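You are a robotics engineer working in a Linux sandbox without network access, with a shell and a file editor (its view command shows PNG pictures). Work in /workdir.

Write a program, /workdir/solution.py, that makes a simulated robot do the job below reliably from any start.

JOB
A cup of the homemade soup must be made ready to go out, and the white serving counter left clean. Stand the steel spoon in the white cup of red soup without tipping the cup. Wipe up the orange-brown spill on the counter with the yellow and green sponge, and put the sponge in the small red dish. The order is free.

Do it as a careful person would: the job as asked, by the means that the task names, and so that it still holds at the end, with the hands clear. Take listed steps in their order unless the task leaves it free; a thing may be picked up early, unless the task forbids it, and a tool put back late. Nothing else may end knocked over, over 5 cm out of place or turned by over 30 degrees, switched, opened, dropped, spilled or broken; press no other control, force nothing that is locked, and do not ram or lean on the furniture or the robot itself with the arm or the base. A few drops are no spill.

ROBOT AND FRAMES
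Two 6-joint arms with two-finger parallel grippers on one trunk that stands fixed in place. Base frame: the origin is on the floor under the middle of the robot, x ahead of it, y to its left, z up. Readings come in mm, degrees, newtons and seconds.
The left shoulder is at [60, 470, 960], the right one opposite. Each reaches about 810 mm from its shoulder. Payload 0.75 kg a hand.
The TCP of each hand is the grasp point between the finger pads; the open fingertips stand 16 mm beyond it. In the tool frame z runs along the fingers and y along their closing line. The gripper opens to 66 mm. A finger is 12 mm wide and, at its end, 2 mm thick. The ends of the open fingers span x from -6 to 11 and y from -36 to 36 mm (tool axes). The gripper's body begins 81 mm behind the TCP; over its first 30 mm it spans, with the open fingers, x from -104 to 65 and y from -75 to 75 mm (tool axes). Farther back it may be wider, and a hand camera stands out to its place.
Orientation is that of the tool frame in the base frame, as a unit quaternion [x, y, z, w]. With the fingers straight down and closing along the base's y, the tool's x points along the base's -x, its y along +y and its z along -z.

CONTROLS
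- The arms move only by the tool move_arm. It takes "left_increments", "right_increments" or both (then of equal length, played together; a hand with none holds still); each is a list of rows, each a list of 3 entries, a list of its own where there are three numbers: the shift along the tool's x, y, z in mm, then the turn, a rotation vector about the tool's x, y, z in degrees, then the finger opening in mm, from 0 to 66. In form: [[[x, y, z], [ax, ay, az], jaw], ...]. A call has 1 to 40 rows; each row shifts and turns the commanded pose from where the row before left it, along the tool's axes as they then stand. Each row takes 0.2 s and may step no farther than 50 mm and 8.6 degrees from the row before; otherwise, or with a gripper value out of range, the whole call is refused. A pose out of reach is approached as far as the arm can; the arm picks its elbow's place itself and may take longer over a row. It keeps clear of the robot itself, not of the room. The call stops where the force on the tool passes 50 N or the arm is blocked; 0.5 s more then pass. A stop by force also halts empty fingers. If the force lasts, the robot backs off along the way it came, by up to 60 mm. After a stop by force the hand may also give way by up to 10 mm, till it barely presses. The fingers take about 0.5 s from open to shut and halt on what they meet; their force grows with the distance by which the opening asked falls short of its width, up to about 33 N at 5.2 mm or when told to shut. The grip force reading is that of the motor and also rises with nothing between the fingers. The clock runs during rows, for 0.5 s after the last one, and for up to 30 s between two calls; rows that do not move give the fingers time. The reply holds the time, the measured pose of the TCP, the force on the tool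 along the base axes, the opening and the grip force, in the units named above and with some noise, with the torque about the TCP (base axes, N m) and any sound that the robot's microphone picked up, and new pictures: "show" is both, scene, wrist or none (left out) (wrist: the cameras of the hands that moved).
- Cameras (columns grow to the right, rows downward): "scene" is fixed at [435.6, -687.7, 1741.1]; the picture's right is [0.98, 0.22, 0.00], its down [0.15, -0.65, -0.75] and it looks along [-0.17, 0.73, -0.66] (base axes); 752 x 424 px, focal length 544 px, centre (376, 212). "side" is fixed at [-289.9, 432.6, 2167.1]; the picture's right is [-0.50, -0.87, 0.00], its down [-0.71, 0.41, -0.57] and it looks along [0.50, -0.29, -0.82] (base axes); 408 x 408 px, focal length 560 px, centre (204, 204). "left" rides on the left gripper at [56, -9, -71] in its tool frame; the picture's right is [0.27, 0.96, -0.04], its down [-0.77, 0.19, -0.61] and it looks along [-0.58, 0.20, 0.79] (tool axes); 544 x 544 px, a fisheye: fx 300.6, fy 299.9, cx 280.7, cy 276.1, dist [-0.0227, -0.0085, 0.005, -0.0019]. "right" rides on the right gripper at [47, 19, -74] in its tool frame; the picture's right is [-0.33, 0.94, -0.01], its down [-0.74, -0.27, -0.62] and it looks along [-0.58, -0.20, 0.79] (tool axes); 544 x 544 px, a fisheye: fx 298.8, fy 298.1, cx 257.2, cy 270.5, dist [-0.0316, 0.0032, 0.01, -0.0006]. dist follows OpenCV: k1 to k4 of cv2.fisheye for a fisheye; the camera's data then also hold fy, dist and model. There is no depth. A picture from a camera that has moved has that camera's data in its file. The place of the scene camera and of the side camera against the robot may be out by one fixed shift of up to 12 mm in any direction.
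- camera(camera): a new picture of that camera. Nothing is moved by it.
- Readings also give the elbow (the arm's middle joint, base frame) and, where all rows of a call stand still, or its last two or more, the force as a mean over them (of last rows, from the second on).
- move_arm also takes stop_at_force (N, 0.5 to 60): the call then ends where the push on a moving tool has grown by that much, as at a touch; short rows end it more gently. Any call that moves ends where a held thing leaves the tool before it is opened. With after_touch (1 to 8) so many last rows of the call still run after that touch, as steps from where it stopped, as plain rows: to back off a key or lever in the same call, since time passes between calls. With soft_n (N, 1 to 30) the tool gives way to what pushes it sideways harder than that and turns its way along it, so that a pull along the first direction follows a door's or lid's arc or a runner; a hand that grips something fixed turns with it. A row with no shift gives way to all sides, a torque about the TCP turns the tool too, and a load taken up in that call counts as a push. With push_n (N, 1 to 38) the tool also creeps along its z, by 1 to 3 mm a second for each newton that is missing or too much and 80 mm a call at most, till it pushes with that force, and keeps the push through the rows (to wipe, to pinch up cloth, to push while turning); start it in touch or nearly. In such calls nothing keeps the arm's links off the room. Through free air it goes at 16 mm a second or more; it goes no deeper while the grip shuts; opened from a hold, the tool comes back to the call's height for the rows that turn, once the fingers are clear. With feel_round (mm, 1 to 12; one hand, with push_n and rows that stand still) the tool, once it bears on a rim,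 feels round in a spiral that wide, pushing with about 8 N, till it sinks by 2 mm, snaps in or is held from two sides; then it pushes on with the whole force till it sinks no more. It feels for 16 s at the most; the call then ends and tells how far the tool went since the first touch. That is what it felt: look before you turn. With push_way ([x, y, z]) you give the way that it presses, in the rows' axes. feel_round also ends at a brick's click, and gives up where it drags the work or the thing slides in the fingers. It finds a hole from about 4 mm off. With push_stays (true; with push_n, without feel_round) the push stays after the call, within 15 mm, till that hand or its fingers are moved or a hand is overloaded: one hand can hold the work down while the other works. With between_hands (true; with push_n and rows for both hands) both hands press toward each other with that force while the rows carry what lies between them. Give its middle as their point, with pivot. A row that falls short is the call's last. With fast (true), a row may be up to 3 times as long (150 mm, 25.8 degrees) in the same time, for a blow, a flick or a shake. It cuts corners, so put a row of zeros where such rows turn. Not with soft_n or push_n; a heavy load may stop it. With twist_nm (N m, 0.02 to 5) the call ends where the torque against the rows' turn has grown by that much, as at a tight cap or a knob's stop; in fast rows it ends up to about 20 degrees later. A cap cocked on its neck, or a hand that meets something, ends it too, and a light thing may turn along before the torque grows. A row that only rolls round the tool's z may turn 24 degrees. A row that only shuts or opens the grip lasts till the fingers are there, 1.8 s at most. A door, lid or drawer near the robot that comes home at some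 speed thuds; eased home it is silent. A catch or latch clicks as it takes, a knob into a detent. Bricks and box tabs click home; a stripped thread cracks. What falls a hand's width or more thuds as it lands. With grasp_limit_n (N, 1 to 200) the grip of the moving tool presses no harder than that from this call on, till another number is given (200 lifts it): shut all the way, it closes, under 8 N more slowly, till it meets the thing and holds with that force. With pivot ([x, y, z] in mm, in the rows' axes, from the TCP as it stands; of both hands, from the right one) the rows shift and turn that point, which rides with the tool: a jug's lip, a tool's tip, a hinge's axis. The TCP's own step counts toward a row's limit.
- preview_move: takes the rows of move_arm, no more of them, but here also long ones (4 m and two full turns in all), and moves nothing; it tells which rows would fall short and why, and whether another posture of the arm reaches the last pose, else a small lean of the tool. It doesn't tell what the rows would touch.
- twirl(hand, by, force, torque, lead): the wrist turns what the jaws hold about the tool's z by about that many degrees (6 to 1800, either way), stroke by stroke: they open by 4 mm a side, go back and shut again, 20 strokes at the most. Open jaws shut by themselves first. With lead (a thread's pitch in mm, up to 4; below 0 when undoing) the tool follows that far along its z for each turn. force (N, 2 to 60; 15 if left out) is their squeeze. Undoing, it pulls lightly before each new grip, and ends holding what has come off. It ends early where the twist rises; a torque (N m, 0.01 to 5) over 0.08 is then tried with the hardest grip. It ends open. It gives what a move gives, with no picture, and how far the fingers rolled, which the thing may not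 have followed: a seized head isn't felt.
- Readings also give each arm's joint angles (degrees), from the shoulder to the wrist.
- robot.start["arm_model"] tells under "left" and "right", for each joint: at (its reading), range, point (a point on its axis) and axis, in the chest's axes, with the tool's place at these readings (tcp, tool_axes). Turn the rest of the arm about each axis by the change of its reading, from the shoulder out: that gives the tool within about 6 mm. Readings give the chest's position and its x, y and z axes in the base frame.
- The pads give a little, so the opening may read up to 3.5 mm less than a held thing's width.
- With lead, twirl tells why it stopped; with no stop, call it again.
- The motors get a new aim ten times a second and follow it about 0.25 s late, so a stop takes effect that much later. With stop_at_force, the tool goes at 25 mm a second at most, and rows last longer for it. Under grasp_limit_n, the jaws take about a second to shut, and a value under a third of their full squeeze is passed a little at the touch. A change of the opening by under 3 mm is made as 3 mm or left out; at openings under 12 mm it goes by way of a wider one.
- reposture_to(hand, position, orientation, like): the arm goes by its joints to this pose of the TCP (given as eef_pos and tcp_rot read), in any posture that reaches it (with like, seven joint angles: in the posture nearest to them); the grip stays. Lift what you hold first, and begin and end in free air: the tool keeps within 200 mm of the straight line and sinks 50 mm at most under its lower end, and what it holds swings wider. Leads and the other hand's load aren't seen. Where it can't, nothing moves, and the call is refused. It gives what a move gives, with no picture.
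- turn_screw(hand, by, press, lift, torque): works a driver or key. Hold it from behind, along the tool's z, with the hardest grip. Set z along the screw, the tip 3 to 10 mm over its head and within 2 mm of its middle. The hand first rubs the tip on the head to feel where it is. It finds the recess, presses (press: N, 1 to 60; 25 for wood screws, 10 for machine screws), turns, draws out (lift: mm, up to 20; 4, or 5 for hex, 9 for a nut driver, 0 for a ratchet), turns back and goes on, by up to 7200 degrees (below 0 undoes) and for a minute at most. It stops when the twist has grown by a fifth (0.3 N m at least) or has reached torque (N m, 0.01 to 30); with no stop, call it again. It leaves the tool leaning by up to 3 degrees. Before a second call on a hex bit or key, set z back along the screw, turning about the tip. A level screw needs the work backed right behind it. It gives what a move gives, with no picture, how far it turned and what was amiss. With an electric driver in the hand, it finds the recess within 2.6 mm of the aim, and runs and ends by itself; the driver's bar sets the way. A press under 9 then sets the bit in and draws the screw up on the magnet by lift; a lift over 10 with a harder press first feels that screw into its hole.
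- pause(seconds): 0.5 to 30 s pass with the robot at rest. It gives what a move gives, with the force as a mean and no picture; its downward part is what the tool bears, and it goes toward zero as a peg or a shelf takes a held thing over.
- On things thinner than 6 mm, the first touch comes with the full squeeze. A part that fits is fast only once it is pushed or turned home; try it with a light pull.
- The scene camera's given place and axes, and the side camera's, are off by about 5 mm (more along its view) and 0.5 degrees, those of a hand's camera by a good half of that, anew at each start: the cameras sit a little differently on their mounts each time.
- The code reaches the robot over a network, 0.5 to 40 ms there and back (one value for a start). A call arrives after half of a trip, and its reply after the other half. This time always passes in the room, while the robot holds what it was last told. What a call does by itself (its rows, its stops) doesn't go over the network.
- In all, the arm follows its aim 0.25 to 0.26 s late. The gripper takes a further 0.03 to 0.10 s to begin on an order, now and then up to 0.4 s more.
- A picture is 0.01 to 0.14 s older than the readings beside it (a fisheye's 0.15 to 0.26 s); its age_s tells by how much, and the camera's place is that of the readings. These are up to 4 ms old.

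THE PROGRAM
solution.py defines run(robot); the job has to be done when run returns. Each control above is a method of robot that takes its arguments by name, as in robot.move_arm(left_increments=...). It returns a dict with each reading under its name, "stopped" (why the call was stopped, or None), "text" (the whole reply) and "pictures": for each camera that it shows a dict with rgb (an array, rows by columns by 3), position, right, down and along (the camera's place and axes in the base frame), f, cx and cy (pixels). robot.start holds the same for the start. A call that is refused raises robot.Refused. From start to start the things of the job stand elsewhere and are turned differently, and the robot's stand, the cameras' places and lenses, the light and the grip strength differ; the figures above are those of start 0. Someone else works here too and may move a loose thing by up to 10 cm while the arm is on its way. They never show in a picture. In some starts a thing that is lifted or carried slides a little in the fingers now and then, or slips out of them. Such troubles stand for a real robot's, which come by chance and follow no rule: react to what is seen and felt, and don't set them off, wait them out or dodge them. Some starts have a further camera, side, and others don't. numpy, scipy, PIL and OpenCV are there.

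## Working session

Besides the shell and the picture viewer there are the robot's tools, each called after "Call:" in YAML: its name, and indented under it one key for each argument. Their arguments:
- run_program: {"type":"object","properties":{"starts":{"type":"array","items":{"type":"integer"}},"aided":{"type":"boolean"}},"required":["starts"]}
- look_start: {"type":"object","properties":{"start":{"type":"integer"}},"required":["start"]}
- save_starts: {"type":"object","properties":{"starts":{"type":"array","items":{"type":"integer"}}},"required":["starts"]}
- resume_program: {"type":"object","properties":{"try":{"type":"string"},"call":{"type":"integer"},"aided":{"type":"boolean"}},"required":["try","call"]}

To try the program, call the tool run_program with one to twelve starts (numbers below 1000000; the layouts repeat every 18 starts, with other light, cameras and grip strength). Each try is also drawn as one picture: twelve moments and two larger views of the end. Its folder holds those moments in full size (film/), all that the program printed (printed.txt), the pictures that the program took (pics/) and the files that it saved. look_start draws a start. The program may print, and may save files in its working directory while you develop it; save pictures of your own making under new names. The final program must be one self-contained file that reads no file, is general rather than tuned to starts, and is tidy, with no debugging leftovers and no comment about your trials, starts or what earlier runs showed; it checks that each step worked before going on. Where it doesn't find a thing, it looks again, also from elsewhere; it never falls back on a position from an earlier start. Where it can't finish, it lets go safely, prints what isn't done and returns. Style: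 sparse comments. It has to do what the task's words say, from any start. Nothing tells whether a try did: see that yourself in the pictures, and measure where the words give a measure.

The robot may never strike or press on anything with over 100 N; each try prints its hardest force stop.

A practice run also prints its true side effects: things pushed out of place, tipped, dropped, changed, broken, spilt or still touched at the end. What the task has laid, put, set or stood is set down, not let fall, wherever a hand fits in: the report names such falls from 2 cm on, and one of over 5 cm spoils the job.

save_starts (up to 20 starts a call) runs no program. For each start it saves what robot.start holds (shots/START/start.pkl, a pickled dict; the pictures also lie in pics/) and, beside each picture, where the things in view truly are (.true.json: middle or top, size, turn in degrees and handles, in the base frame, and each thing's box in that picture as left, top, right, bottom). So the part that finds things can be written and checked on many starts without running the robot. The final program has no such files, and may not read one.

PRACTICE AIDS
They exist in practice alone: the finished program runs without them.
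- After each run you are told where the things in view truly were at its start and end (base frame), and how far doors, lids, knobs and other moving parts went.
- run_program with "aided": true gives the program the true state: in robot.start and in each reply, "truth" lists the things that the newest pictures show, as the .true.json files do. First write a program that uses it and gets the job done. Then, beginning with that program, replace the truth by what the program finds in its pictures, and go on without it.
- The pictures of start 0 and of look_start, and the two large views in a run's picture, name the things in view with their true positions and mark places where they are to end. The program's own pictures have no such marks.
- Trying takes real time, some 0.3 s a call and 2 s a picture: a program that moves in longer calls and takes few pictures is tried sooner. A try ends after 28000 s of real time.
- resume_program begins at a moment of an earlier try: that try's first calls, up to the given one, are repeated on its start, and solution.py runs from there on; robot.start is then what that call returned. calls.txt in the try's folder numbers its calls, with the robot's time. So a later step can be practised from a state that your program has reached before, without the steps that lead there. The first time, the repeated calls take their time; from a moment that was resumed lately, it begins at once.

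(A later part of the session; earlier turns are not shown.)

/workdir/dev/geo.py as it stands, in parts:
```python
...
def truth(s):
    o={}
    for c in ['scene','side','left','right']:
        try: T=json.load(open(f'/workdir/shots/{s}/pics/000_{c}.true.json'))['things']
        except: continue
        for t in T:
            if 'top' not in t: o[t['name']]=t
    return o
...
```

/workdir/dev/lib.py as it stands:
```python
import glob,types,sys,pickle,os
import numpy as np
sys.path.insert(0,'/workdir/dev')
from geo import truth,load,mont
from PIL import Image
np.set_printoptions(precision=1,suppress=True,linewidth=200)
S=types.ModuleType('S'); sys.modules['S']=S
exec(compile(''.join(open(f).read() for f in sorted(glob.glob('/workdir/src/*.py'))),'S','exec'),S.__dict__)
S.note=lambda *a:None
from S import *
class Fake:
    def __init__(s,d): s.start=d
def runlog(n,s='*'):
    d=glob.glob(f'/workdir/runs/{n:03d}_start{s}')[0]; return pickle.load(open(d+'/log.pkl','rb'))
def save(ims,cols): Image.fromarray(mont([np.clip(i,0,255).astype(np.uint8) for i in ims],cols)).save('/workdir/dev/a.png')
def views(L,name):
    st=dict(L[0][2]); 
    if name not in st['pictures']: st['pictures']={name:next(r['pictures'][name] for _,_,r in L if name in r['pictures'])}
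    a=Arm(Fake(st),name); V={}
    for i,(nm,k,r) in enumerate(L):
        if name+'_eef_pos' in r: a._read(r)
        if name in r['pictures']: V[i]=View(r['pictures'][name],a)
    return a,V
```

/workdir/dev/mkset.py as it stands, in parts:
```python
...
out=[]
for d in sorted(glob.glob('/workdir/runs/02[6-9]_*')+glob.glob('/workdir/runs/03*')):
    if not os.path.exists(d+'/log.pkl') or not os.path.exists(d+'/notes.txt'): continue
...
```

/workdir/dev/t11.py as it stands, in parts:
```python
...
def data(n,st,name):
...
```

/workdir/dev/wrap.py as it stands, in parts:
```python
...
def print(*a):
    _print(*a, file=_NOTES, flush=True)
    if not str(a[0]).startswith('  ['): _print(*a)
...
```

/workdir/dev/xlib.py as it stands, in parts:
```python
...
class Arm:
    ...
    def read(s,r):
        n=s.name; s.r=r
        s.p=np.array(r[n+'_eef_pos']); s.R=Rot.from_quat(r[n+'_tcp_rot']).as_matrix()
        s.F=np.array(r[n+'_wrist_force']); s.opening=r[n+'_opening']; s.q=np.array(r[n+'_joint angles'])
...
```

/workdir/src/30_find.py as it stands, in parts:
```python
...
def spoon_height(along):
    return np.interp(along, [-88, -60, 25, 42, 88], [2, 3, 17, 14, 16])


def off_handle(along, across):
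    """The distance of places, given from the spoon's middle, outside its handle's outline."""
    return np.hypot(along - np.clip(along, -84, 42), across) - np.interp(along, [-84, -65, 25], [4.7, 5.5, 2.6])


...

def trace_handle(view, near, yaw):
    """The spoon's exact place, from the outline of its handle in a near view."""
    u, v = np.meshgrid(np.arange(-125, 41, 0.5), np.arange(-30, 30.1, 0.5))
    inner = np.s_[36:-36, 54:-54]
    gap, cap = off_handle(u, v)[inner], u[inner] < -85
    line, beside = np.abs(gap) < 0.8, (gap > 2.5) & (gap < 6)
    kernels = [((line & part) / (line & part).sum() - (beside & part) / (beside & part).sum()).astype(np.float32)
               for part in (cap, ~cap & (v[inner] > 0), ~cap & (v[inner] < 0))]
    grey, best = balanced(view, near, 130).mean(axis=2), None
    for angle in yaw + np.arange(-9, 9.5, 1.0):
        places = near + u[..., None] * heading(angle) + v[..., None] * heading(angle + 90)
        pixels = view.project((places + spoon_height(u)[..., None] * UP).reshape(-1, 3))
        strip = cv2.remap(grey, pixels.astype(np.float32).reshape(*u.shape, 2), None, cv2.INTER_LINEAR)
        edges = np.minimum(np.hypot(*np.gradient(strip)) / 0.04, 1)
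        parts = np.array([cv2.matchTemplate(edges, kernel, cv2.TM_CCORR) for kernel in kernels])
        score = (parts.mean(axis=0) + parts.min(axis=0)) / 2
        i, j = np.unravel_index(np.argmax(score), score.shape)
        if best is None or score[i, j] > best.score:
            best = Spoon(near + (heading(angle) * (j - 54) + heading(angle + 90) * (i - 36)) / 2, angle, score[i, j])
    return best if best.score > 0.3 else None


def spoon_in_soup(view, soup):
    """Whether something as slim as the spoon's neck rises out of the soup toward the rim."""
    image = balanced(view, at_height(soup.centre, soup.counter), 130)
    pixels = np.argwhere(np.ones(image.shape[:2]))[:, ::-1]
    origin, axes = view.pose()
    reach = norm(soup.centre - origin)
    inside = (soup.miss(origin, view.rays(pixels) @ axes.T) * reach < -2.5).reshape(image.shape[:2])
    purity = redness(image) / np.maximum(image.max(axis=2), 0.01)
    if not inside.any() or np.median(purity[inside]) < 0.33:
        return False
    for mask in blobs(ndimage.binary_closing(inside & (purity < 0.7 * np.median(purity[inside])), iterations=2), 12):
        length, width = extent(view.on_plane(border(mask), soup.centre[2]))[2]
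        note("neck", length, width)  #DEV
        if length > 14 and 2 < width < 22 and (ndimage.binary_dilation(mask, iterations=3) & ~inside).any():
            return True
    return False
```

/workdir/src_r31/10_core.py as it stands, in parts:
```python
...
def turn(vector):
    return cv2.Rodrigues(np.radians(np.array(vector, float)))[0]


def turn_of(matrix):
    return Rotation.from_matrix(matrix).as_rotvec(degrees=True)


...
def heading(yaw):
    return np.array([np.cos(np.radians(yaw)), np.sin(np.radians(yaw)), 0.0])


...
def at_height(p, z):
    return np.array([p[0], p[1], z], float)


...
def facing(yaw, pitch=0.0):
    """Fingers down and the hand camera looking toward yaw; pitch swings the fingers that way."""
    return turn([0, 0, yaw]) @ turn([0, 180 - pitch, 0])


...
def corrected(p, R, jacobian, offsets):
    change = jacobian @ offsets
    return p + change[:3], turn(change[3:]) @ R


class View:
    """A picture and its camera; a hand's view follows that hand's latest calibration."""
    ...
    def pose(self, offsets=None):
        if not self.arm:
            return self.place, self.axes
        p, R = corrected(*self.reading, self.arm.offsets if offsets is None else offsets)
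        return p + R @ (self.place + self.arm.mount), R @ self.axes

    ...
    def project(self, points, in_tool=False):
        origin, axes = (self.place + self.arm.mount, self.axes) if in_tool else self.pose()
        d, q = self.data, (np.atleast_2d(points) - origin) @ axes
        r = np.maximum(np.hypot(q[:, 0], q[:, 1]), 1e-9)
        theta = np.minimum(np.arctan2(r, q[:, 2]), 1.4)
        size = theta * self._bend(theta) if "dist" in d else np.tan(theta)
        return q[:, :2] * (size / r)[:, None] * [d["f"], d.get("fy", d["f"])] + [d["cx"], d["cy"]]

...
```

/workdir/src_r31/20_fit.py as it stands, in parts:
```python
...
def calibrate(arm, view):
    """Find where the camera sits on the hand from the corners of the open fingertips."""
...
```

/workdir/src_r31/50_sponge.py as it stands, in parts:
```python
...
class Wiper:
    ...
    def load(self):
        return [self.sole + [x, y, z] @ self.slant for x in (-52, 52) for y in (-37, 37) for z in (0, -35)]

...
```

View /workdir/dev/a.png

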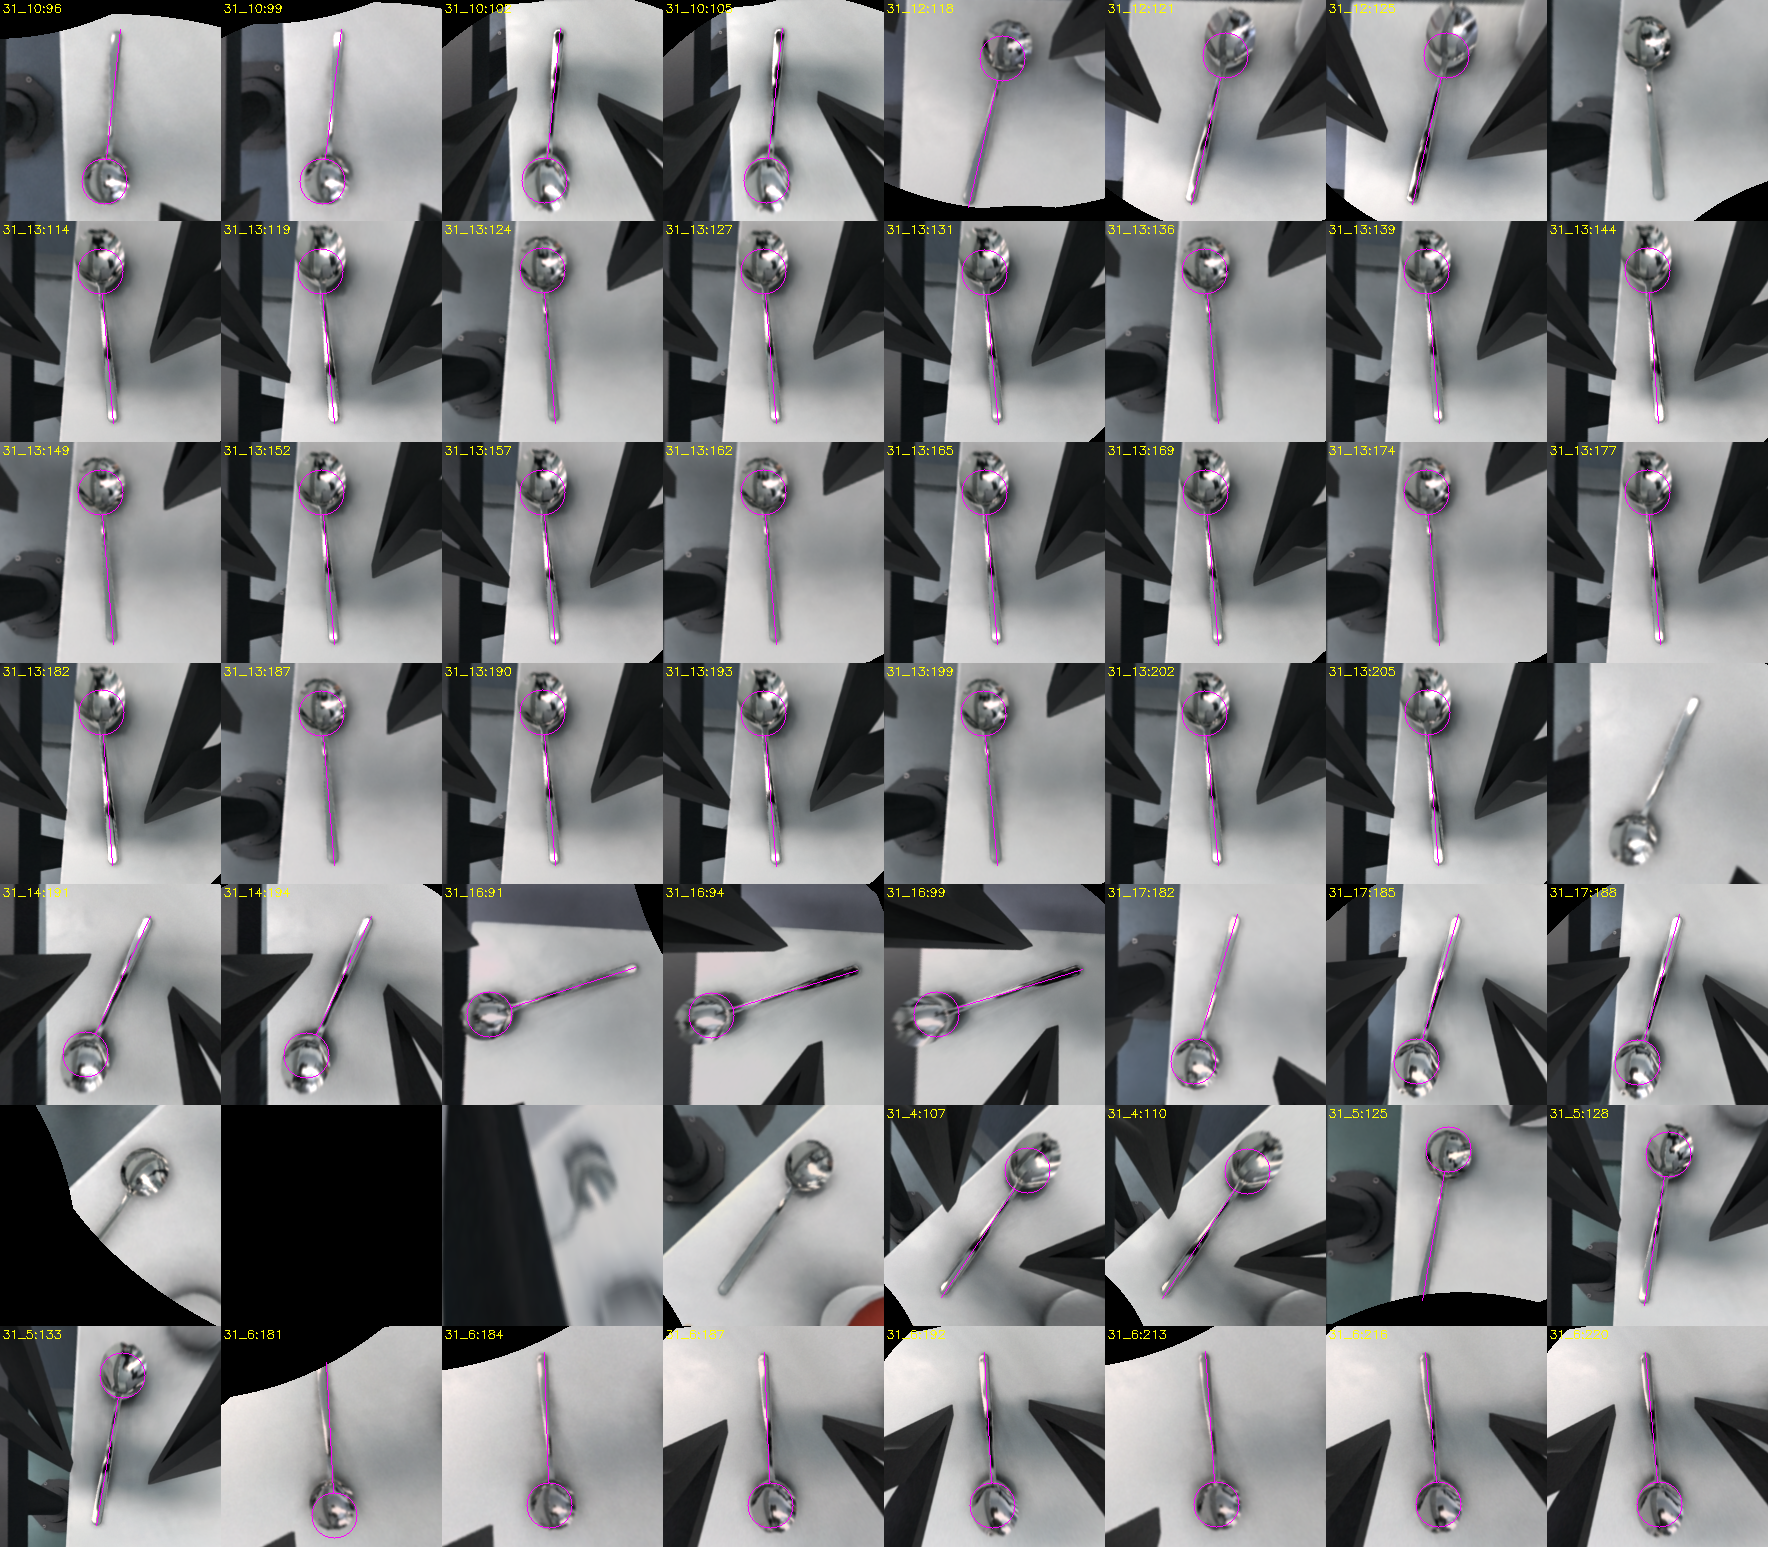

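```bash
cd /workdir/dev && python3 - <<'E'
from lib import *
for s in range(0,36,2):
    T=truth(s)
    if 'soup spoon' in T and 'soup cup' in T: print(s,T['soup spoon']['size'],T['soup cup']['size'],T.get('sponge',{}).get('size'))
E
grep -h " cup 4 " ../runs/031_*/notes.txt | cut -c1-110
sed -i 's|edges = np.minimum(np.hypot(\*np.gradient(strip)) / 0.04, 1)|edges = np.clip((np.hypot(*np.gradient(strip)) - 0.012) / 0.03, 0, 1)|; s|(gap > 2.5) \& (gap < 6)|(gap > 3) \& (gap < 7)|; s|return best if best.score > 0.3 else None|return best if best.score > 0.0 else None|' ../src/30_find.py
cat > t24.py <<'E'
from lib import *
from types import SimpleNamespace as NS
D=pickle.load(open('handset.pkl','rb'))
for d in D:
    if d['tag'].startswith('31_13') and int(d['tag'].split(':')[1])>120: continue
    a=NS(reading=d['reading'],opening=d['opening'],offsets=d['offsets'],mount=d['mount']); v=View(d['pic'],a); t=d['t']
    c=at_height(t['centre'],t['foot_top_z'][0]); h=v.pose()[0][2]-c[2]
    if h>180: continue
    s=trace_handle(v,c,t['yaw']); c=s.centre
    print(d['tag'],'%.2f |'%s.score,' '.join('%.2f'%getattr(trace_handle(v,c+heading(t['yaw'])*a+heading(t['yaw']+90)*b,t['yaw']+y),'score',0) for a,b,y in ((40,0,0),(65,0,0),(-40,0,0),(-65,0,0),(0,35,0),(0,-35,0),(0,0,20))))
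E
python3 t24.py
```

```text
0 [177.0, 45.0, 18.0] [92.0, 90.0, 68.0] None
2 [173.0, 44.0, 18.0] [90.0, 87.0, 67.0] None
4 [177.0, 45.0, 18.0] [92.0, 90.0, 68.0] None
6 [173.0, 44.0, 18.0] [90.0, 87.0, 67.0] None
8 [182.0, 46.0, 19.0] [94.0, 92.0, 70.0] None
10 [172.0, 44.0, 18.0] [89.0, 87.0, 66.0] None
12 [182.0, 46.0, 19.0] [95.0, 92.0, 70.0] None
14 [177.0, 45.0, 18.0] [92.0, 90.0, 68.0] None
16 [181.0, 46.0, 19.0] [94.0, 92.0, 70.0] None
18 [177.0, 45.0, 18.0] [92.0, 90.0, 68.0] None
20 [173.0, 44.0, 18.0] [90.0, 87.0, 67.0] None
22 [177.0, 45.0, 18.0] [92.0, 90.0, 68.0] None
26 [182.0, 46.0, 19.0] [94.0, 92.0, 70.0] None
28 [172.0, 44.0, 18.0] [89.0, 87.0, 66.0] None
30 [182.0, 46.0, 19.0] [95.0, 92.0, 70.0] None
32 [177.0, 45.0, 18.0] [92.0, 90.0, 68.0] None
93 cup 4 [497.9 36.0 962.7] 117.3 [75.3 80.4] [0.0 0.2 -0.2 1.0 -0.2 1.4] miss 0.63 0.35
115 cup 4 [563.0 -184.4 1019.7] 129.3 [79.3 83.8] [-0.0 -0.9 -0.1 1.6 0.0 2.9] miss 0.84 1.91
108 cup 4 [556.9 -83.9 1003.7] 154.9 [77.7 82.5] [0.0 -0.4 -0.1 1.7 -0.0 1.6] miss 0.58 0.71
185 cup 4 [579.9 -152.6 982.2] 100.6 [76.9 81.4] [-0.0 -0.4 -0.2 0.7 -1.3 2.8] miss 0.61 1.25
88 cup 4 [576.4 -69.2 1005.7] 114.8 [77.6 82.8] [-0.0 -0.2 -0.0 0.9 -0.8 -2.3] miss 0.66 0.72
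179 cup 4 [528.5 -79.4 969.4] 150.9 [76.8 81.0] [-0.0 -0.4 -0.1 1.1 0.0 -4.3] miss 0.67 2.30
83 cup 4 [442.2 575.7 989.3] 161.3 [77.7 81.5] [0.0 -0.2 -0.3 3.4 1.2 1.4] miss 1.31 0.42
119 cup 4 [452.4 -113.9 963.6] 161.2 [77.5 81.4] [0.0 -0.2 -0.5 1.8 -0.9 -0.3] miss 2.84 0.61
122 cup 4 [451.7 -114.4 962.6] 161.2 [76.6 81.4] [0.0 -0.3 -0.2 1.8 -1.1 -0.1] miss 1.45 0.56
177 cup 4 [559.0 -88.9 965.9] 158.4 [75.5 80.5] [-0.0 -0.1 -0.0 0.2 1.2 2.0] miss 0.59 0.59
176 cup 4 [501.8 -23.1 956.0] 155.9 [75.6 80.1] [0.0 -0.1 0.0 -3.1 -0.0 -2.8] miss 0.69 1.87
184 cup 4 [446.4 2.6 1006.7] 1.07 [78.0 82.9] [-0.0 -0.8 0.1 4.0 0.5 2.2] miss 0.57 2.88
193 cup 4 [610.4 -34.9 1010.2] 112.4 [78.0 83.4] [0.0 -0.3 -0.3 1.0 -0.0 1.3] miss 0.69 0.41
269 cup 4 [605.2 -39.6 1006.8] 48.2 [76.3 81.4] [0.0 -0.0 0.4 -1.0 0.2 -0.0] miss 0.66 0.29
354 cup 4 [626.3 -41.6 1008.8] 125.4 [78.2 83.6] [0.0 -0.2 -0.3 1.4 -0.2 1.0] miss 0.66 0.56
31_10:102 0.60 | 0.46 0.30 0.45 0.31 0.26 0.13 0.29
31_10:105 0.59 | 0.46 0.29 0.48 0.26 0.19 0.12 0.24
31_12:121 0.58 | 0.42 0.32 0.29 0.31 0.08 0.06 0.16
31_12:125 0.63 | 0.38 0.33 0.37 0.37 0.08 0.05 0.18
31_13:114 0.63 | 0.48 0.38 0.17 0.15 0.07 0.17 0.18
31_13:119 0.69 | 0.58 0.42 0.21 0.19 0.05 0.19 0.19
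31_14:191 0.57 | 0.41 0.33 0.22 0.23 0.09 0.07 0.18
31_14:194 0.61 | 0.41 0.33 0.22 0.22 0.08 0.07 0.20
31_16:94 0.70 | 0.48 0.28 0.32 0.34 0.13 0.04 0.19
31_16:99 0.59 | 0.29 0.27 0.36 0.37 0.14 0.04 0.19
31_17:185 0.60 | 0.47 0.29 0.37 0.36 0.15 0.06 0.19
31_17:188 0.63 | 0.48 0.35 0.38 0.38 0.19 0.07 0.20
31_4:107 0.53 | 0.29 0.27 0.32 0.33 0.04 0.08 0.17
31_4:110 0.50 | 0.33 0.27 0.34 0.35 0.03 0.15 0.18
31_5:128 0.65 | 0.36 0.31 0.24 0.26 0.08 0.22 0.19
31_5:133 0.68 | 0.43 0.29 0.29 0.30 0.06 0.22 0.17
31_6:187 0.52 | 0.38 0.28 0.27 0.27 0.07 0.12 0.21
31_6:192 0.56 | 0.35 0.32 0.29 0.29 0.07 0.06 0.20
31_6:216 0.59 | 0.34 0.29 0.32 0.33 0.07 0.04 0.21
31_6:220 0.60 | 0.30 0.27 0.33 0.32 0.07 0.04 0.20
31_7:182 0.62 | 0.40 0.32 0.37 0.18 0.09 0.04 0.18
31_7:187 0.62 | 0.54 0.31 0.38 0.13 0.12 0.04 0.16
31_8:209 0.51 | 0.21 0.30 0.33 0.10 0.10 0.21 0.20
31_8:221 0.72 | 0.29 0.29 0.32 0.33 0.09 0.09 0.17
31_8:224 0.72 | 0.31 0.33 0.22 0.23 0.08 0.08 0.17
31_9:202 0.53 | 0.30 0.32 0.13 0.09 0.13 0.25 0.18
31_9:206 0.51 | 0.45 0.37 0.19 0.09 0.12 0.30 0.19
```

```bash
cd /workdir/dev && sed -i 's|return best if best.score > 0.0 else None|return best if best.score > 0.38 else None|' ../src/30_find.py; for s in 5 9 10 16 17; do echo == $s; grep -E "^[0-9]+ (shut|held|hold|glance|release|TRUE (down|away)|style)|Trouble: the sp|thud" ../runs/031_start$s/notes.txt | sed -n '/style/,$p' | cut -c1-140 | head -24; done
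```

```text
== 5
125 style right (-10 8 0)
145 shut [0.2 -0.1 4.2] 8.60 928.4
145 held [-30.1 -0.0 4.4]
147 hold 8.60 25.9
148 hold 8.60 25.9
148 glance 0.29 [-112.1 103.8 159.0]
153 hold 8.60 26.0
153 glance 0.04 [-139.9 55.6 157.3]
156 hold 8.60 26.1
156 release 0.00 [55.5 31.6 69.5 -64.1 81.9 -82.6]
160 hold 8.40 25.5
166 TRUE down [37.0 -23.0 76.0] 146.0 57 believed [36.2 -21.9 81.4]
171 TRUE away [34.0 -23.0 64.0] 147.0 44 believed
== 9
199 style right (0 0 0)
222 shut [-0.5 -0.8 -2.6] 8.60 971.7
222 held [-33.0 0.0 6.8]
224 hold 8.60 22.1
225 hold 8.60 22.4
225 glance -0.16 [-47.8 33.9 164.2]
229 hold 8.60 22.0
231 glance -0.18 [-109.0 85.3 164.2]
234 hold 8.60 21.9
236 glance 0.49 [-142.2 37.6 166.7]
240 hold 0.00 21.8
Trouble: the spoon is not in the fingers
  [call 241: heard: thud]
Trouble: the spoon is not where it was seen
275 style left (30 -8 0)
295 shut [-0.3 0.2 -0.5] 2.60 969.8
295 held [-27.3 -0.0 26.1]
297 hold 2.60 22.1
298 hold 2.60 21.3
298 glance 0.06 [-1.6 132.7 164.7]
301 hold 2.60 21.6
301 glance -0.11 [-47.6 117.2 207.8]
304 hold 2.60 21.9
304 release 11.0 [-35.2 38.2 59.1 -79.8 35.0 -55.5]
== 10
99 style right (0 0 0)
118 shut [-4.8 0.9 1.1] 8.10 929.6
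118 held [-25.2 -0.0 7.0]
120 hold 8.10 32.6
121 hold 8.10 32.6
121 glance 0.15 [-132.3 -94.8 162.7]
125 hold 7.80 33.1
125 glance 0.82 [-104.8 31.3 160.5]
129 hold 7.80 32.6
129 release 4.00 [53.3 36.8 60.2 -52.7 40.6 -90.0]
132 hold 7.80 32.8
139 TRUE down [40.0 -20.0 77.0] 144.0 64 believed [36.2 -21.3 79.8]
144 TRUE away [36.0 -20.0 64.0] 151.0 43 believed
== 16
91 style right (0 0 0)
114 shut [0.0 -1.2 -2.9] 10.4 967.1
114 held [-33.5 -0.0 6.8]
116 hold 10.4 32.8
117 hold 10.4 32.8
117 glance 0.08 [-26.4 -140.3 163.9]
121 hold 10.4 33.2
121 glance -0.02 [-131.4 -87.9 165.9]
124 hold 10.4 32.9
124 release 4.73 [37.3 31.6 60.9 35.2 33.9 113.0]
130 hold 10.4 32.9
137 TRUE down [-5.0 39.0 73.0] -79.0 58 believed [-10.0 41.2 85.2]
142 TRUE away [-5.0 42.0 67.0] -85.0 43 believed
== 17
182 style right (-10 0 0)
201 shut [-0.5 -0.2 4.6] 8.20 938.0
201 held [-23.6 -0.0 3.9]
203 hold 8.20 32.4
204 hold 8.00 33.2
204 glance 0.39 [-155.2 -22.1 76.0]
207 hold 8.00 33.6
207 glance 0.39 [-114.1 102.8 151.1]
210 hold 7.80 33.1
210 release 0.00 [48.2 35.6 61.0 -56.5 50.8 -103.3]
215 hold 7.70 32.8
221 TRUE down [43.0 4.0 80.0] -180.0 53 believed [42.8 0.2 82.4]
226 TRUE away [40.0 2.0 63.0] -176.0 43 believed
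```

```bash
cd /workdir/dev && cat > t21.py <<'E'
from lib import *
import cv2
ims=[]
for s,ids in ((5,(147,153,156,160)),(10,(120,125,129,132)),(17,(203,207,210,215)),(9,(224,229,234,240))):
    L=runlog(31,s)
    for i in ids:
        im=np.array(L[i][2]['pictures']['right']['rgb']); t=[t for t in L[i][2]['truth'] if t['name']=='soup spoon']
        im=cv2.resize(im,None,fx=.8,fy=.8); cv2.putText(im,'%d:%d %s'%(s,i,t and (t[0]['centre'],t[0].get('tilt'))),(2,14),0,.45,(255,255,0)); ims.append(im)
save(ims,4)
E
python3 t21.py
```

```text
(no output)
```

View /workdir/dev/a.png

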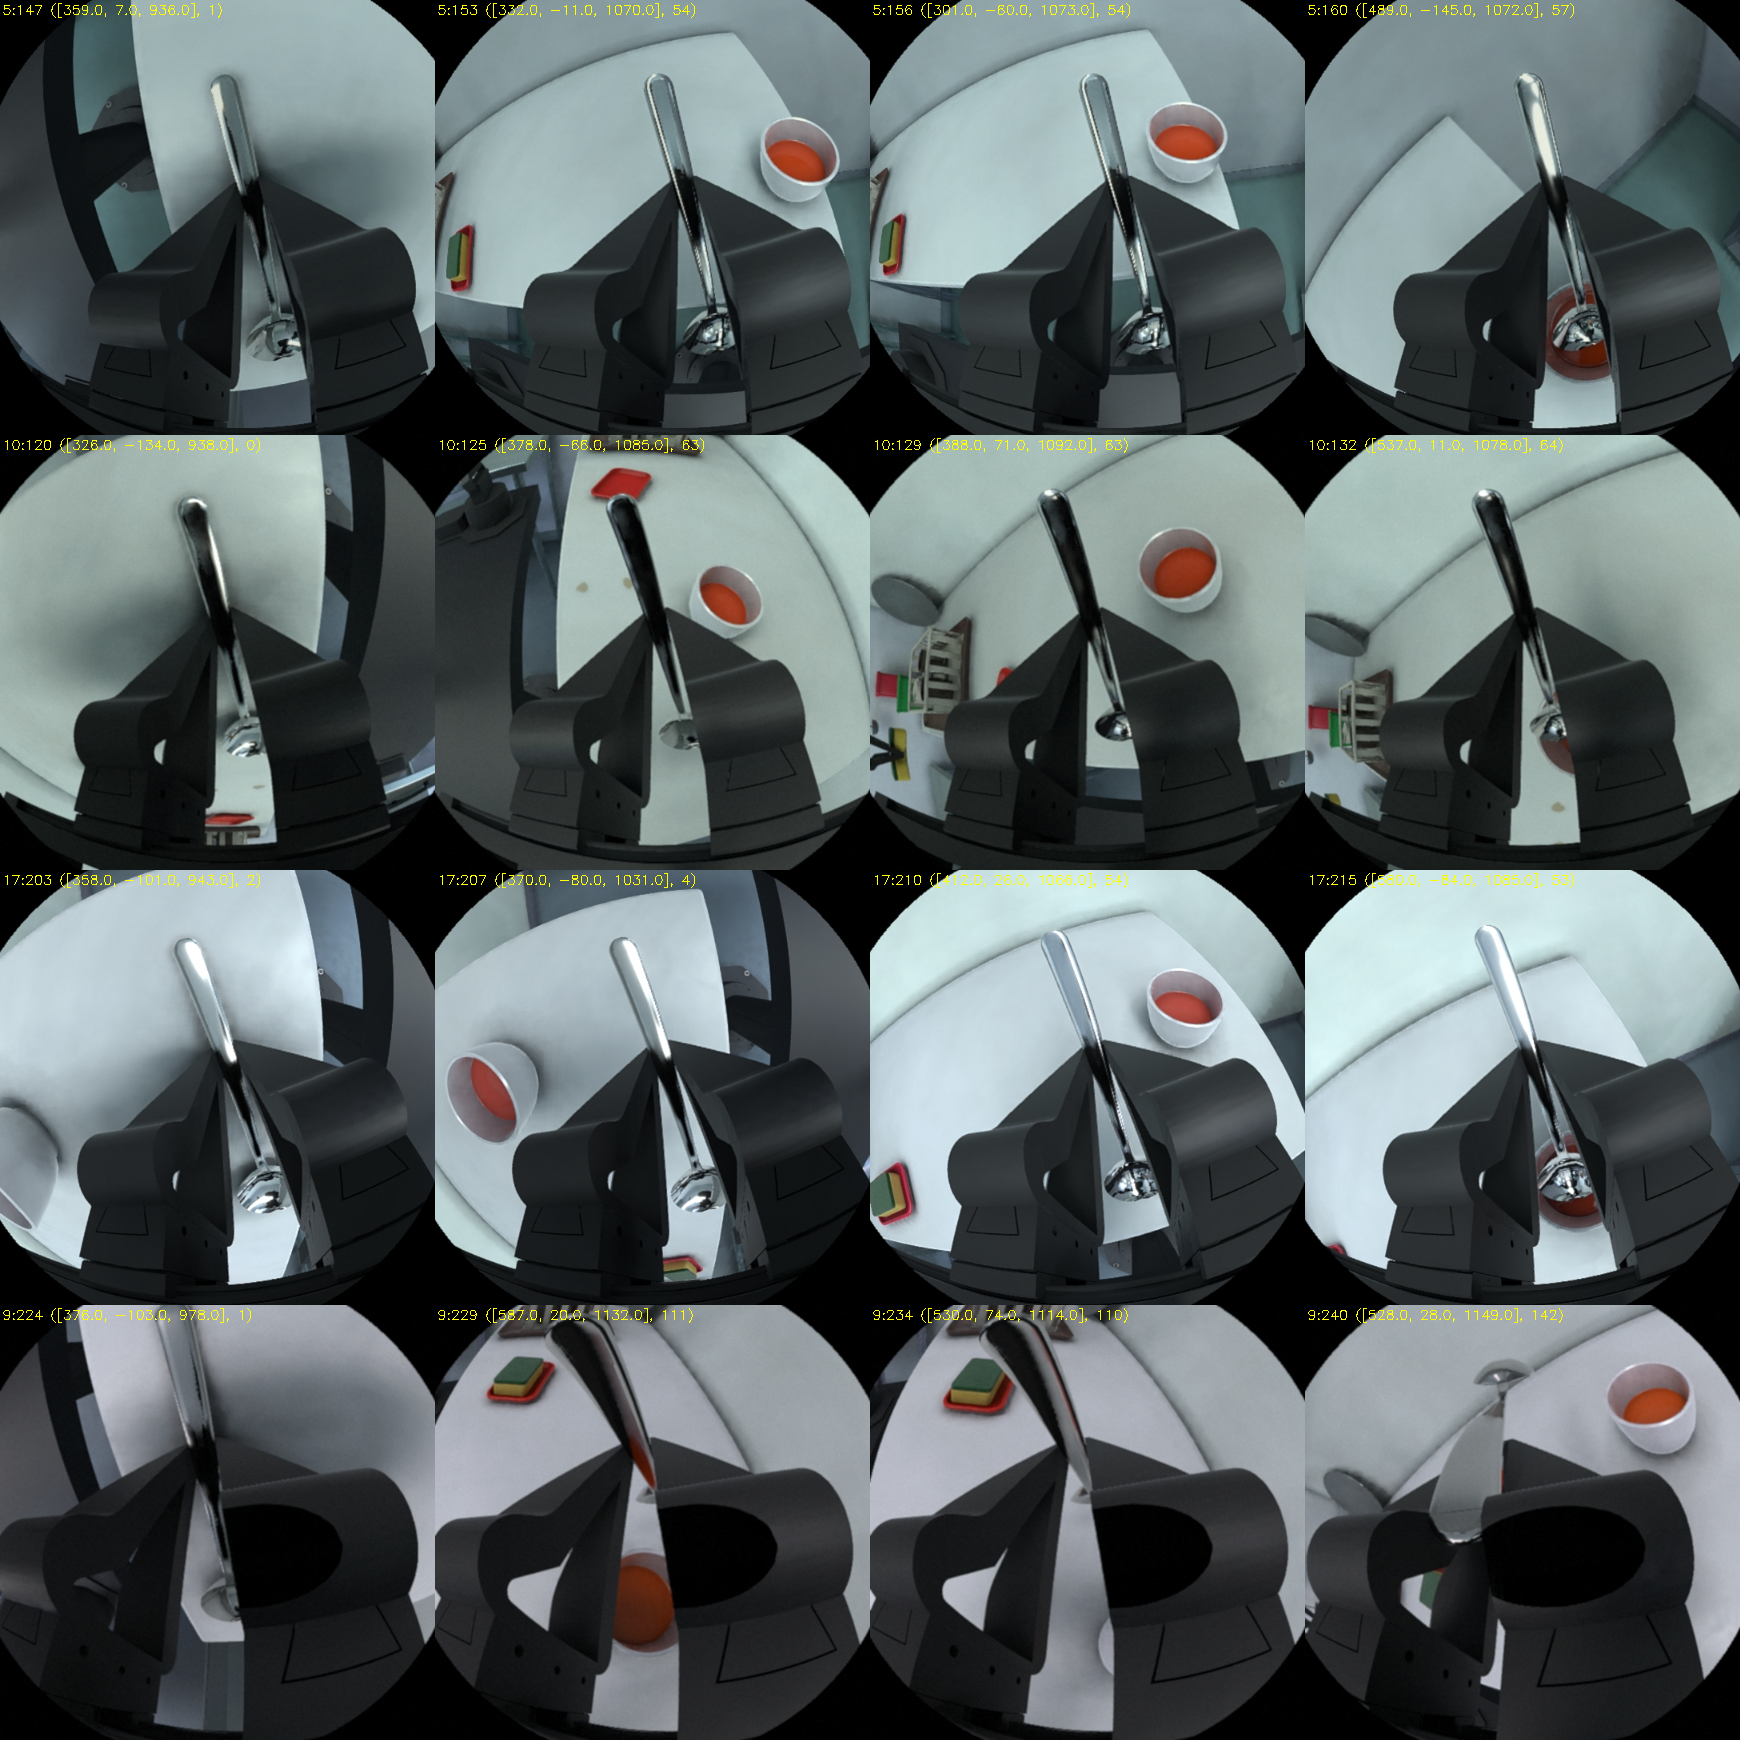

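```bash
cd /workdir && python3 - <<'E'
p='src/30_find.py'; s=open(p).read()
a=s.index('def trace_handle'); b=s.index('def spoon_in_soup')
new='''def trace_handle(view, grey, poses, upto=14.0):
    """Shift each pose of the spoon in its own plane to where its handle's outline fits a near picture.

    A pose is the place under its middle and its axes. Gives the best one's score, place and axes."""
    u, v = np.meshgrid(np.arange(-125, upto + 27, 0.5), np.arange(-30, 30.1, 0.5))
    surface, inner = np.stack([u, v, spoon_height(u)], axis=2).reshape(-1, 3), np.s_[36:-36, 54:-54]
    gap, cap = off_handle(u, v)[inner], u[inner] < -85
    line, beside = np.abs(gap) < 0.8, (gap > 3) & (gap < 7)
    kernels = [((line & part) / (line & part).sum() - (beside & part) / (beside & part).sum()).astype(np.float32)
               for part in (cap, ~cap & (v[inner] > 0), ~cap & (v[inner] < 0))]
    fits = []
    for place, axes in poses:
        pixels = view.project(place + surface @ axes.T).astype(np.float32).reshape(*u.shape, 2)
        slopes = np.hypot(*np.gradient(cv2.remap(grey, pixels, None, cv2.INTER_LINEAR)))
        parts = np.array([cv2.matchTemplate(np.clip((slopes - 0.012) / 0.03, 0, 1), kernel, cv2.TM_CCORR)
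                          for kernel in kernels])
        score = (parts.mean(axis=0) + parts.min(axis=0)) / 2
        i, j = np.unravel_index(np.argmax(score), score.shape)
        fits.append((score[i, j], place + axes @ [(j - 54) / 2, (i - 36) / 2, 0], axes))
    return max(fits, key=lambda fit: fit[0])


'''
open(p,'w').write(s[:a]+new+s[b:])
E
cd dev && cat > mkheld.py <<'E'
from lib import *
import re
out=[]
for d in sorted(glob.glob('/workdir/runs/03*')+glob.glob('/workdir/runs/04*')):
    if not os.path.exists(d+'/log.pkl') or not os.path.exists(d+'/notes.txt'): continue
    L=pickle.load(open(d+'/log.pkl','rb')); N=open(d+'/notes.txt').read().split('\n')
    name=None;ref=None
    for l in N:
        m=re.match(r'(\d+) (cup) \d \[.*?\] \S+ \[.*?\] \[(.*?)\] miss (\S+)',l)
        if m and float(m[4])<1.6: o=np.array(m[3].split(),float)
        m=re.match(r'\d+ style (\w+) \((.*)\)',l)
        if m:
            name=m[1]; style=m[2]; a,V=views(L,name)
            for i in V:
                if V[i].opening>60: calibrate(a,V[i])
        m=re.match(r'(\d+) held \[(.*?)\]',l)
        if m: held=np.array(m[2].split(),float); first=True
        m=re.match(r'(\d+) hold',l)
        if m and int(m[1]) in V:
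            i=int(m[1]); t=[t for t in L[i][2].get('truth') or [] if t['name']=='soup spoon' and 'centre' in t]
            if t: out.append(dict(tag=d.split('/')[-1][1:].replace('start','')+':%d'%i,pic=V[i].data,reading=V[i].reading,opening=V[i].opening,offsets=o,mount=a.mount.copy(),t=t[0],style=style,held=held,first=first)); first=False
pickle.dump(out,open('heldset.pkl','wb')); print(len(out), a.limits, out[0]['t'])
E
python3 mkheld.py
cat > t25.py <<'E'
from lib import *
from types import SimpleNamespace as NS
D=pickle.load(open('heldset.pkl','rb')); ims=[]
for d in D:
    a=NS(reading=d['reading'],opening=d['opening'],offsets=d['offsets'],mount=d['mount']); v=View(d['pic'],a); t=d['t']
    p,R=corrected(*d['reading'],d['offsets']); c=R.T@(t['centre']-p)
    if d['first']:
        pitch=float(d['style'].split()[0]); A0=facing(0,pitch).T; m0=d['held']-A0[:,2]*9
        grip=m0+A0@[-32,0,8]
    grey=v.rgb.mean(axis=2); grey/=np.percentile(grey[:220,150:400],70)
    poses=[]
    for th in range(-12,49,3):
        for ps in (-4,-2,0,2,4):
            T=A0@turn([0,th,0])@turn([0,0,ps])@A0.T; poses.append((p+R@(grip+T@(m0-grip)),R@T@A0))
    sc,pl,ax=trace_handle(v,grey,poses,-25)
    A=R.T@ax; m=R.T@(pl-p)+A[:,2]*9
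    print(d['tag'],'%.2f'%sc,turn_of(A0.T@A),'mid',m,'true',c,'tilt %.0f true %d'%(np.degrees(np.arccos(ax[2,2])),t['tilt']))
    im=np.array(v.data['rgb']).copy()
    for u in np.arange(-88,30,3.):
        for sd in (-1,1):
            w=np.interp(u,[-88.7,-87,-84,-65,25],[0,3.6,4.7,5.5,2.6]); cv2.circle(im,tuple(v.project(pl+ax@[u,sd*w,spoon_height(u)])[0].round().astype(int)),1,(255,0,255),-1)
    for an in range(0,360,15): cv2.circle(im,tuple(v.project(pl+ax@([65,0,16]+heading(an)*23))[0].round().astype(int)),1,(255,0,255),-1)
    im=im[:480,150:420].copy(); cv2.putText(im,d['tag'],(2,12),0,.4,(255,255,0)); ims.append(cv2.resize(im,None,fx=.8,fy=.8))
save(ims[:40],8)
E
python3 t25.py
```

```text
49 [[-175.  175.]
 [-104.   70.]
 [   2.  178.]
 [-175.  175.]
 [-105.  126.]
 [-175.  175.]] {'name': 'soup spoon', 'centre': [326.0, -134.0, 938.0], 'size': [172.0, 44.0, 18.0], 'yaw': 92.0, 'tilt': 0, 'foot_top_z': [929.0, 947.0], 'handles': [[327.0, -158.0, 938.0]]}
31_10:120 0.66 [-0.1  3.  -2. ] mid [-30.7  -0.8   9. ] true [-23.5  -0.8   7.3] tilt 3 true 0
31_10:125 0.76 [-0.2 -9.   2. ] mid [-27.6   1.2   1.5] true [-25.2  -0.9   7.5] tilt 52 true 63
31_10:129 0.81 [ -0.2 -12.    2. ] mid [-22.3   1.    0.8] true [-24.9   2.5  12. ] tilt 49 true 63
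31_10:132 0.79 [-0.2 -9.   2. ] mid [-23.6   1.1   2.2] true [-24.1   2.4  11.3] tilt 52 true 64
31_12:142 0.64 [ -0. -12.   0.] mid [-37.1  -0.5   0.7] true [-47.1   0.2  15.3] tilt 15 true 0
31_12:147 0.77 [ 0. -9.  0.] mid [-38.5  -0.5   2.6] true [-44.7   3.   16. ] tilt 41 true 50
31_12:150 0.77 [ -0. -12.  -0.] mid [-37.1  -0.5   0.7] true [-41.9   2.4  14.1] tilt 39 true 51
31_12:157 0.74 [-0.4 12.  -4. ] mid [-40.3  -3.5  17.7] true [-45.7   7.2  12.7] tilt 64 true 52
31_14:211 0.61 [0. 3. 0.] mid [-30.    0.    4.4] true [-29.1   5.3   5. ] tilt 3 true 1
31_14:215 0.82 [-0.  6.  0.] mid [-30.7  -0.    6.1] true [-28.1   3.5   5.2] tilt 5 true 2
31_14:218 0.77 [-0.1 -6.   2. ] mid [-25.9   1.5   0.4] true [-29.2   4.6   4.5] tilt 7 true 2
31_14:222 0.66 [0. 6. 0.] mid [-31.2  -0.    6. ] true [-31.    0.4  -0.8] tilt 57 true 52
31_16:116 0.66 [-0.2 12.  -2. ] mid [-55.   -1.4  18.1] true [-59.2   3.2   7.4] tilt 13 true 2
31_16:121 0.77 [-0.1 -3.   2. ] mid [-56.3   2.9   3.9] true [-61.5   1.1   8.5] tilt 57 true 63
31_16:124 0.74 [-0. 12.  0.] mid [-54.5   0.5  18. ] true [-59.7   2.4   6. ] tilt 72 true 64
31_16:130 0.76 [0. 6. 0.] mid [-55.8   0.5  12.5] true [-60.3   0.8   6.7] tilt 67 true 65
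31_17:203 0.60 [0. 3. 0.] mid [-30.4  -0.    4.8] true [-23.3   0.    8. ] tilt 2 true 2
31_17:207 0.81 [ 0. -6. -0.] mid [-25.1  -0.   -0. ] true [-24.   -1.1   8.1] tilt 5 true 4
31_17:210 0.61 [-0.1 -3.   2. ] mid [-23.7   1.1   2.2] true [-29.4   0.6  13.2] tilt 46 true 54
31_17:215 0.68 [ -0.2 -12.    2. ] mid [-14.1   0.8   0.5] true [-25.7   0.5  13.8] tilt 38 true 53
31_4:124 0.71 [ 0.5 27.   2. ] mid [-21.4   1.   20.9] true [-30.4  -2.6   9.5] tilt 27 true 1
31_4:129 0.84 [ -0. -12.  -0.] mid [-18.4   1.5   2. ] true [-21.    1.   15.3] tilt 39 true 51
31_4:132 0.77 [  0.2 -12.   -2. ] mid [-18.4  -1.4   2. ] true [-20.7  -4.8  15.3] tilt 38 true 51
31_4:136 0.79 [  0. -12.  -0.] mid [-18.4   0.5   2. ] true [-19.4  -2.7  17.1] tilt 39 true 50
31_5:147 0.70 [-0.2  9.  -2. ] mid [-36.7  -0.8   9.3] true [-36.3  -2.1   4.7] tilt 13 true 1
31_5:153 0.90 [  0. -12.   0.] mid [-28.5   0.5  -2.2] true [-32.9   3.2   6.1] tilt 39 true 54
31_5:156 0.87 [ -0. -12.   0.] mid [-28.5   0.5  -2.2] true [-34.8   0.9   7.1] tilt 39 true 54
31_5:160 0.83 [ -0. -12.  -0.] mid [-28.1   0.   -2. ] true [-34.6   2.7  10.5] tilt 39 true 57
31_6:207 0.53 [-1.3 36.  -3.9] mid [-27.8  -2.2  25. ] true [-26.3  -5.2   2.4] tilt 36 true 1
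31_6:236 0.56 [-1.  30.  -3.9] mid [-32.6  -2.7  20.7] true [-28.5  -5.8   3.1] tilt 30 true 2
31_6:240 0.62 [ -0.2 -12.    2. ] mid [-25.    1.1  -3.9] true [-26.9   0.4   5.7] tilt 38 true 50
31_6:243 0.64 [ 0. -0. -0.] mid [-32.9   0.    1.2] true [-29.8  -0.9   6.5] tilt 52 true 51
31_6:249 0.64 [-0.1 -6.   2. ] mid [-30.    1.7  -2. ] true [-29.6  -0.3   7. ] tilt 45 true 50
31_7:203 0.65 [-0.4 12.  -4. ] mid [-42.9  -2.6   9. ] true [-29.1  -3.9   4.4] tilt 13 true 0
31_7:207 0.80 [ -0.4 -12.    4. ] mid [-32.2   3.6  -6.5] true [-28.2  -1.9  13. ] tilt 13 true 9
31_7:212 0.70 [-0.2 -6.   4. ] mid [-34.6   3.2  -3.1] true [-43.7 -10.8  12.1] tilt 45 true 69
31_7:216 0.75 [-0.2 -6.   4. ] mid [-32.1   3.5  -2.4] true [-41.1 -14.6  12.7] tilt 45 true 69
31_8:241 0.70 [-0.9 27.  -3.9] mid [-40.   -2.4  19. ] true [-50.4   7.6   0.2] tilt 28 true 13
31_8:245 0.82 [-0. -9. -0.] mid [-36.6  -0.   -5.8] true [-51.7  10.    1.2] tilt 10 true 14
31_8:250 0.82 [ 0. -6.  0.] mid [-37.8   0.5  -4. ] true [-39.8  10.2   5.1] tilt 44 true 54
31_8:255 0.65 [ -0.2 -12.    2. ] mid [-34.    1.8  -6.9] true [-42.1  13.3   4.9] tilt 40 true 57
31_9:224 0.60 [-0.8 24.  -3.9] mid [-27.4  -2.   18.5] true [-27.    0.8   9.5] tilt 25 true 1
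31_9:229 0.64 [ 0.6 36.   1.9] mid [-21.    2.3  21.1] true [-21.5   1.4  30.9] tilt 101 true 111
31_9:234 0.59 [ 0.6 36.   1.9] mid [-21.8   2.4  21.6] true [-21.1   1.3  31.5] tilt 100 true 110
31_9:240 0.20 [-1.3 36.  -3.9] mid [-35.7   1.6  31.8] true [21.1 -1.  46. ] tilt 101 true 142
31_9:297 0.40 [ 0.7 21.   4. ] mid [-13.9  -3.   27.6] true [-44.1   7.8  27.1] tilt 22 true 84
31_9:301 0.44 [0.3 9.  4. ] mid [-44.4   8.5  46.4] true [-20.1   0.3  43.5] tilt 108 true 62
31_9:304 0.54 [ 1.4 39.   3.8] mid [-20.2 -11.6  63.3] true [-20.   -1.3  46.2] tilt 129 true 60
31_9:310 0.45 [ 1.4 39.   3.8] mid [ -7.4 -15.1  29.8] true [-22.   -2.6  42.4] tilt 131 true 59
```

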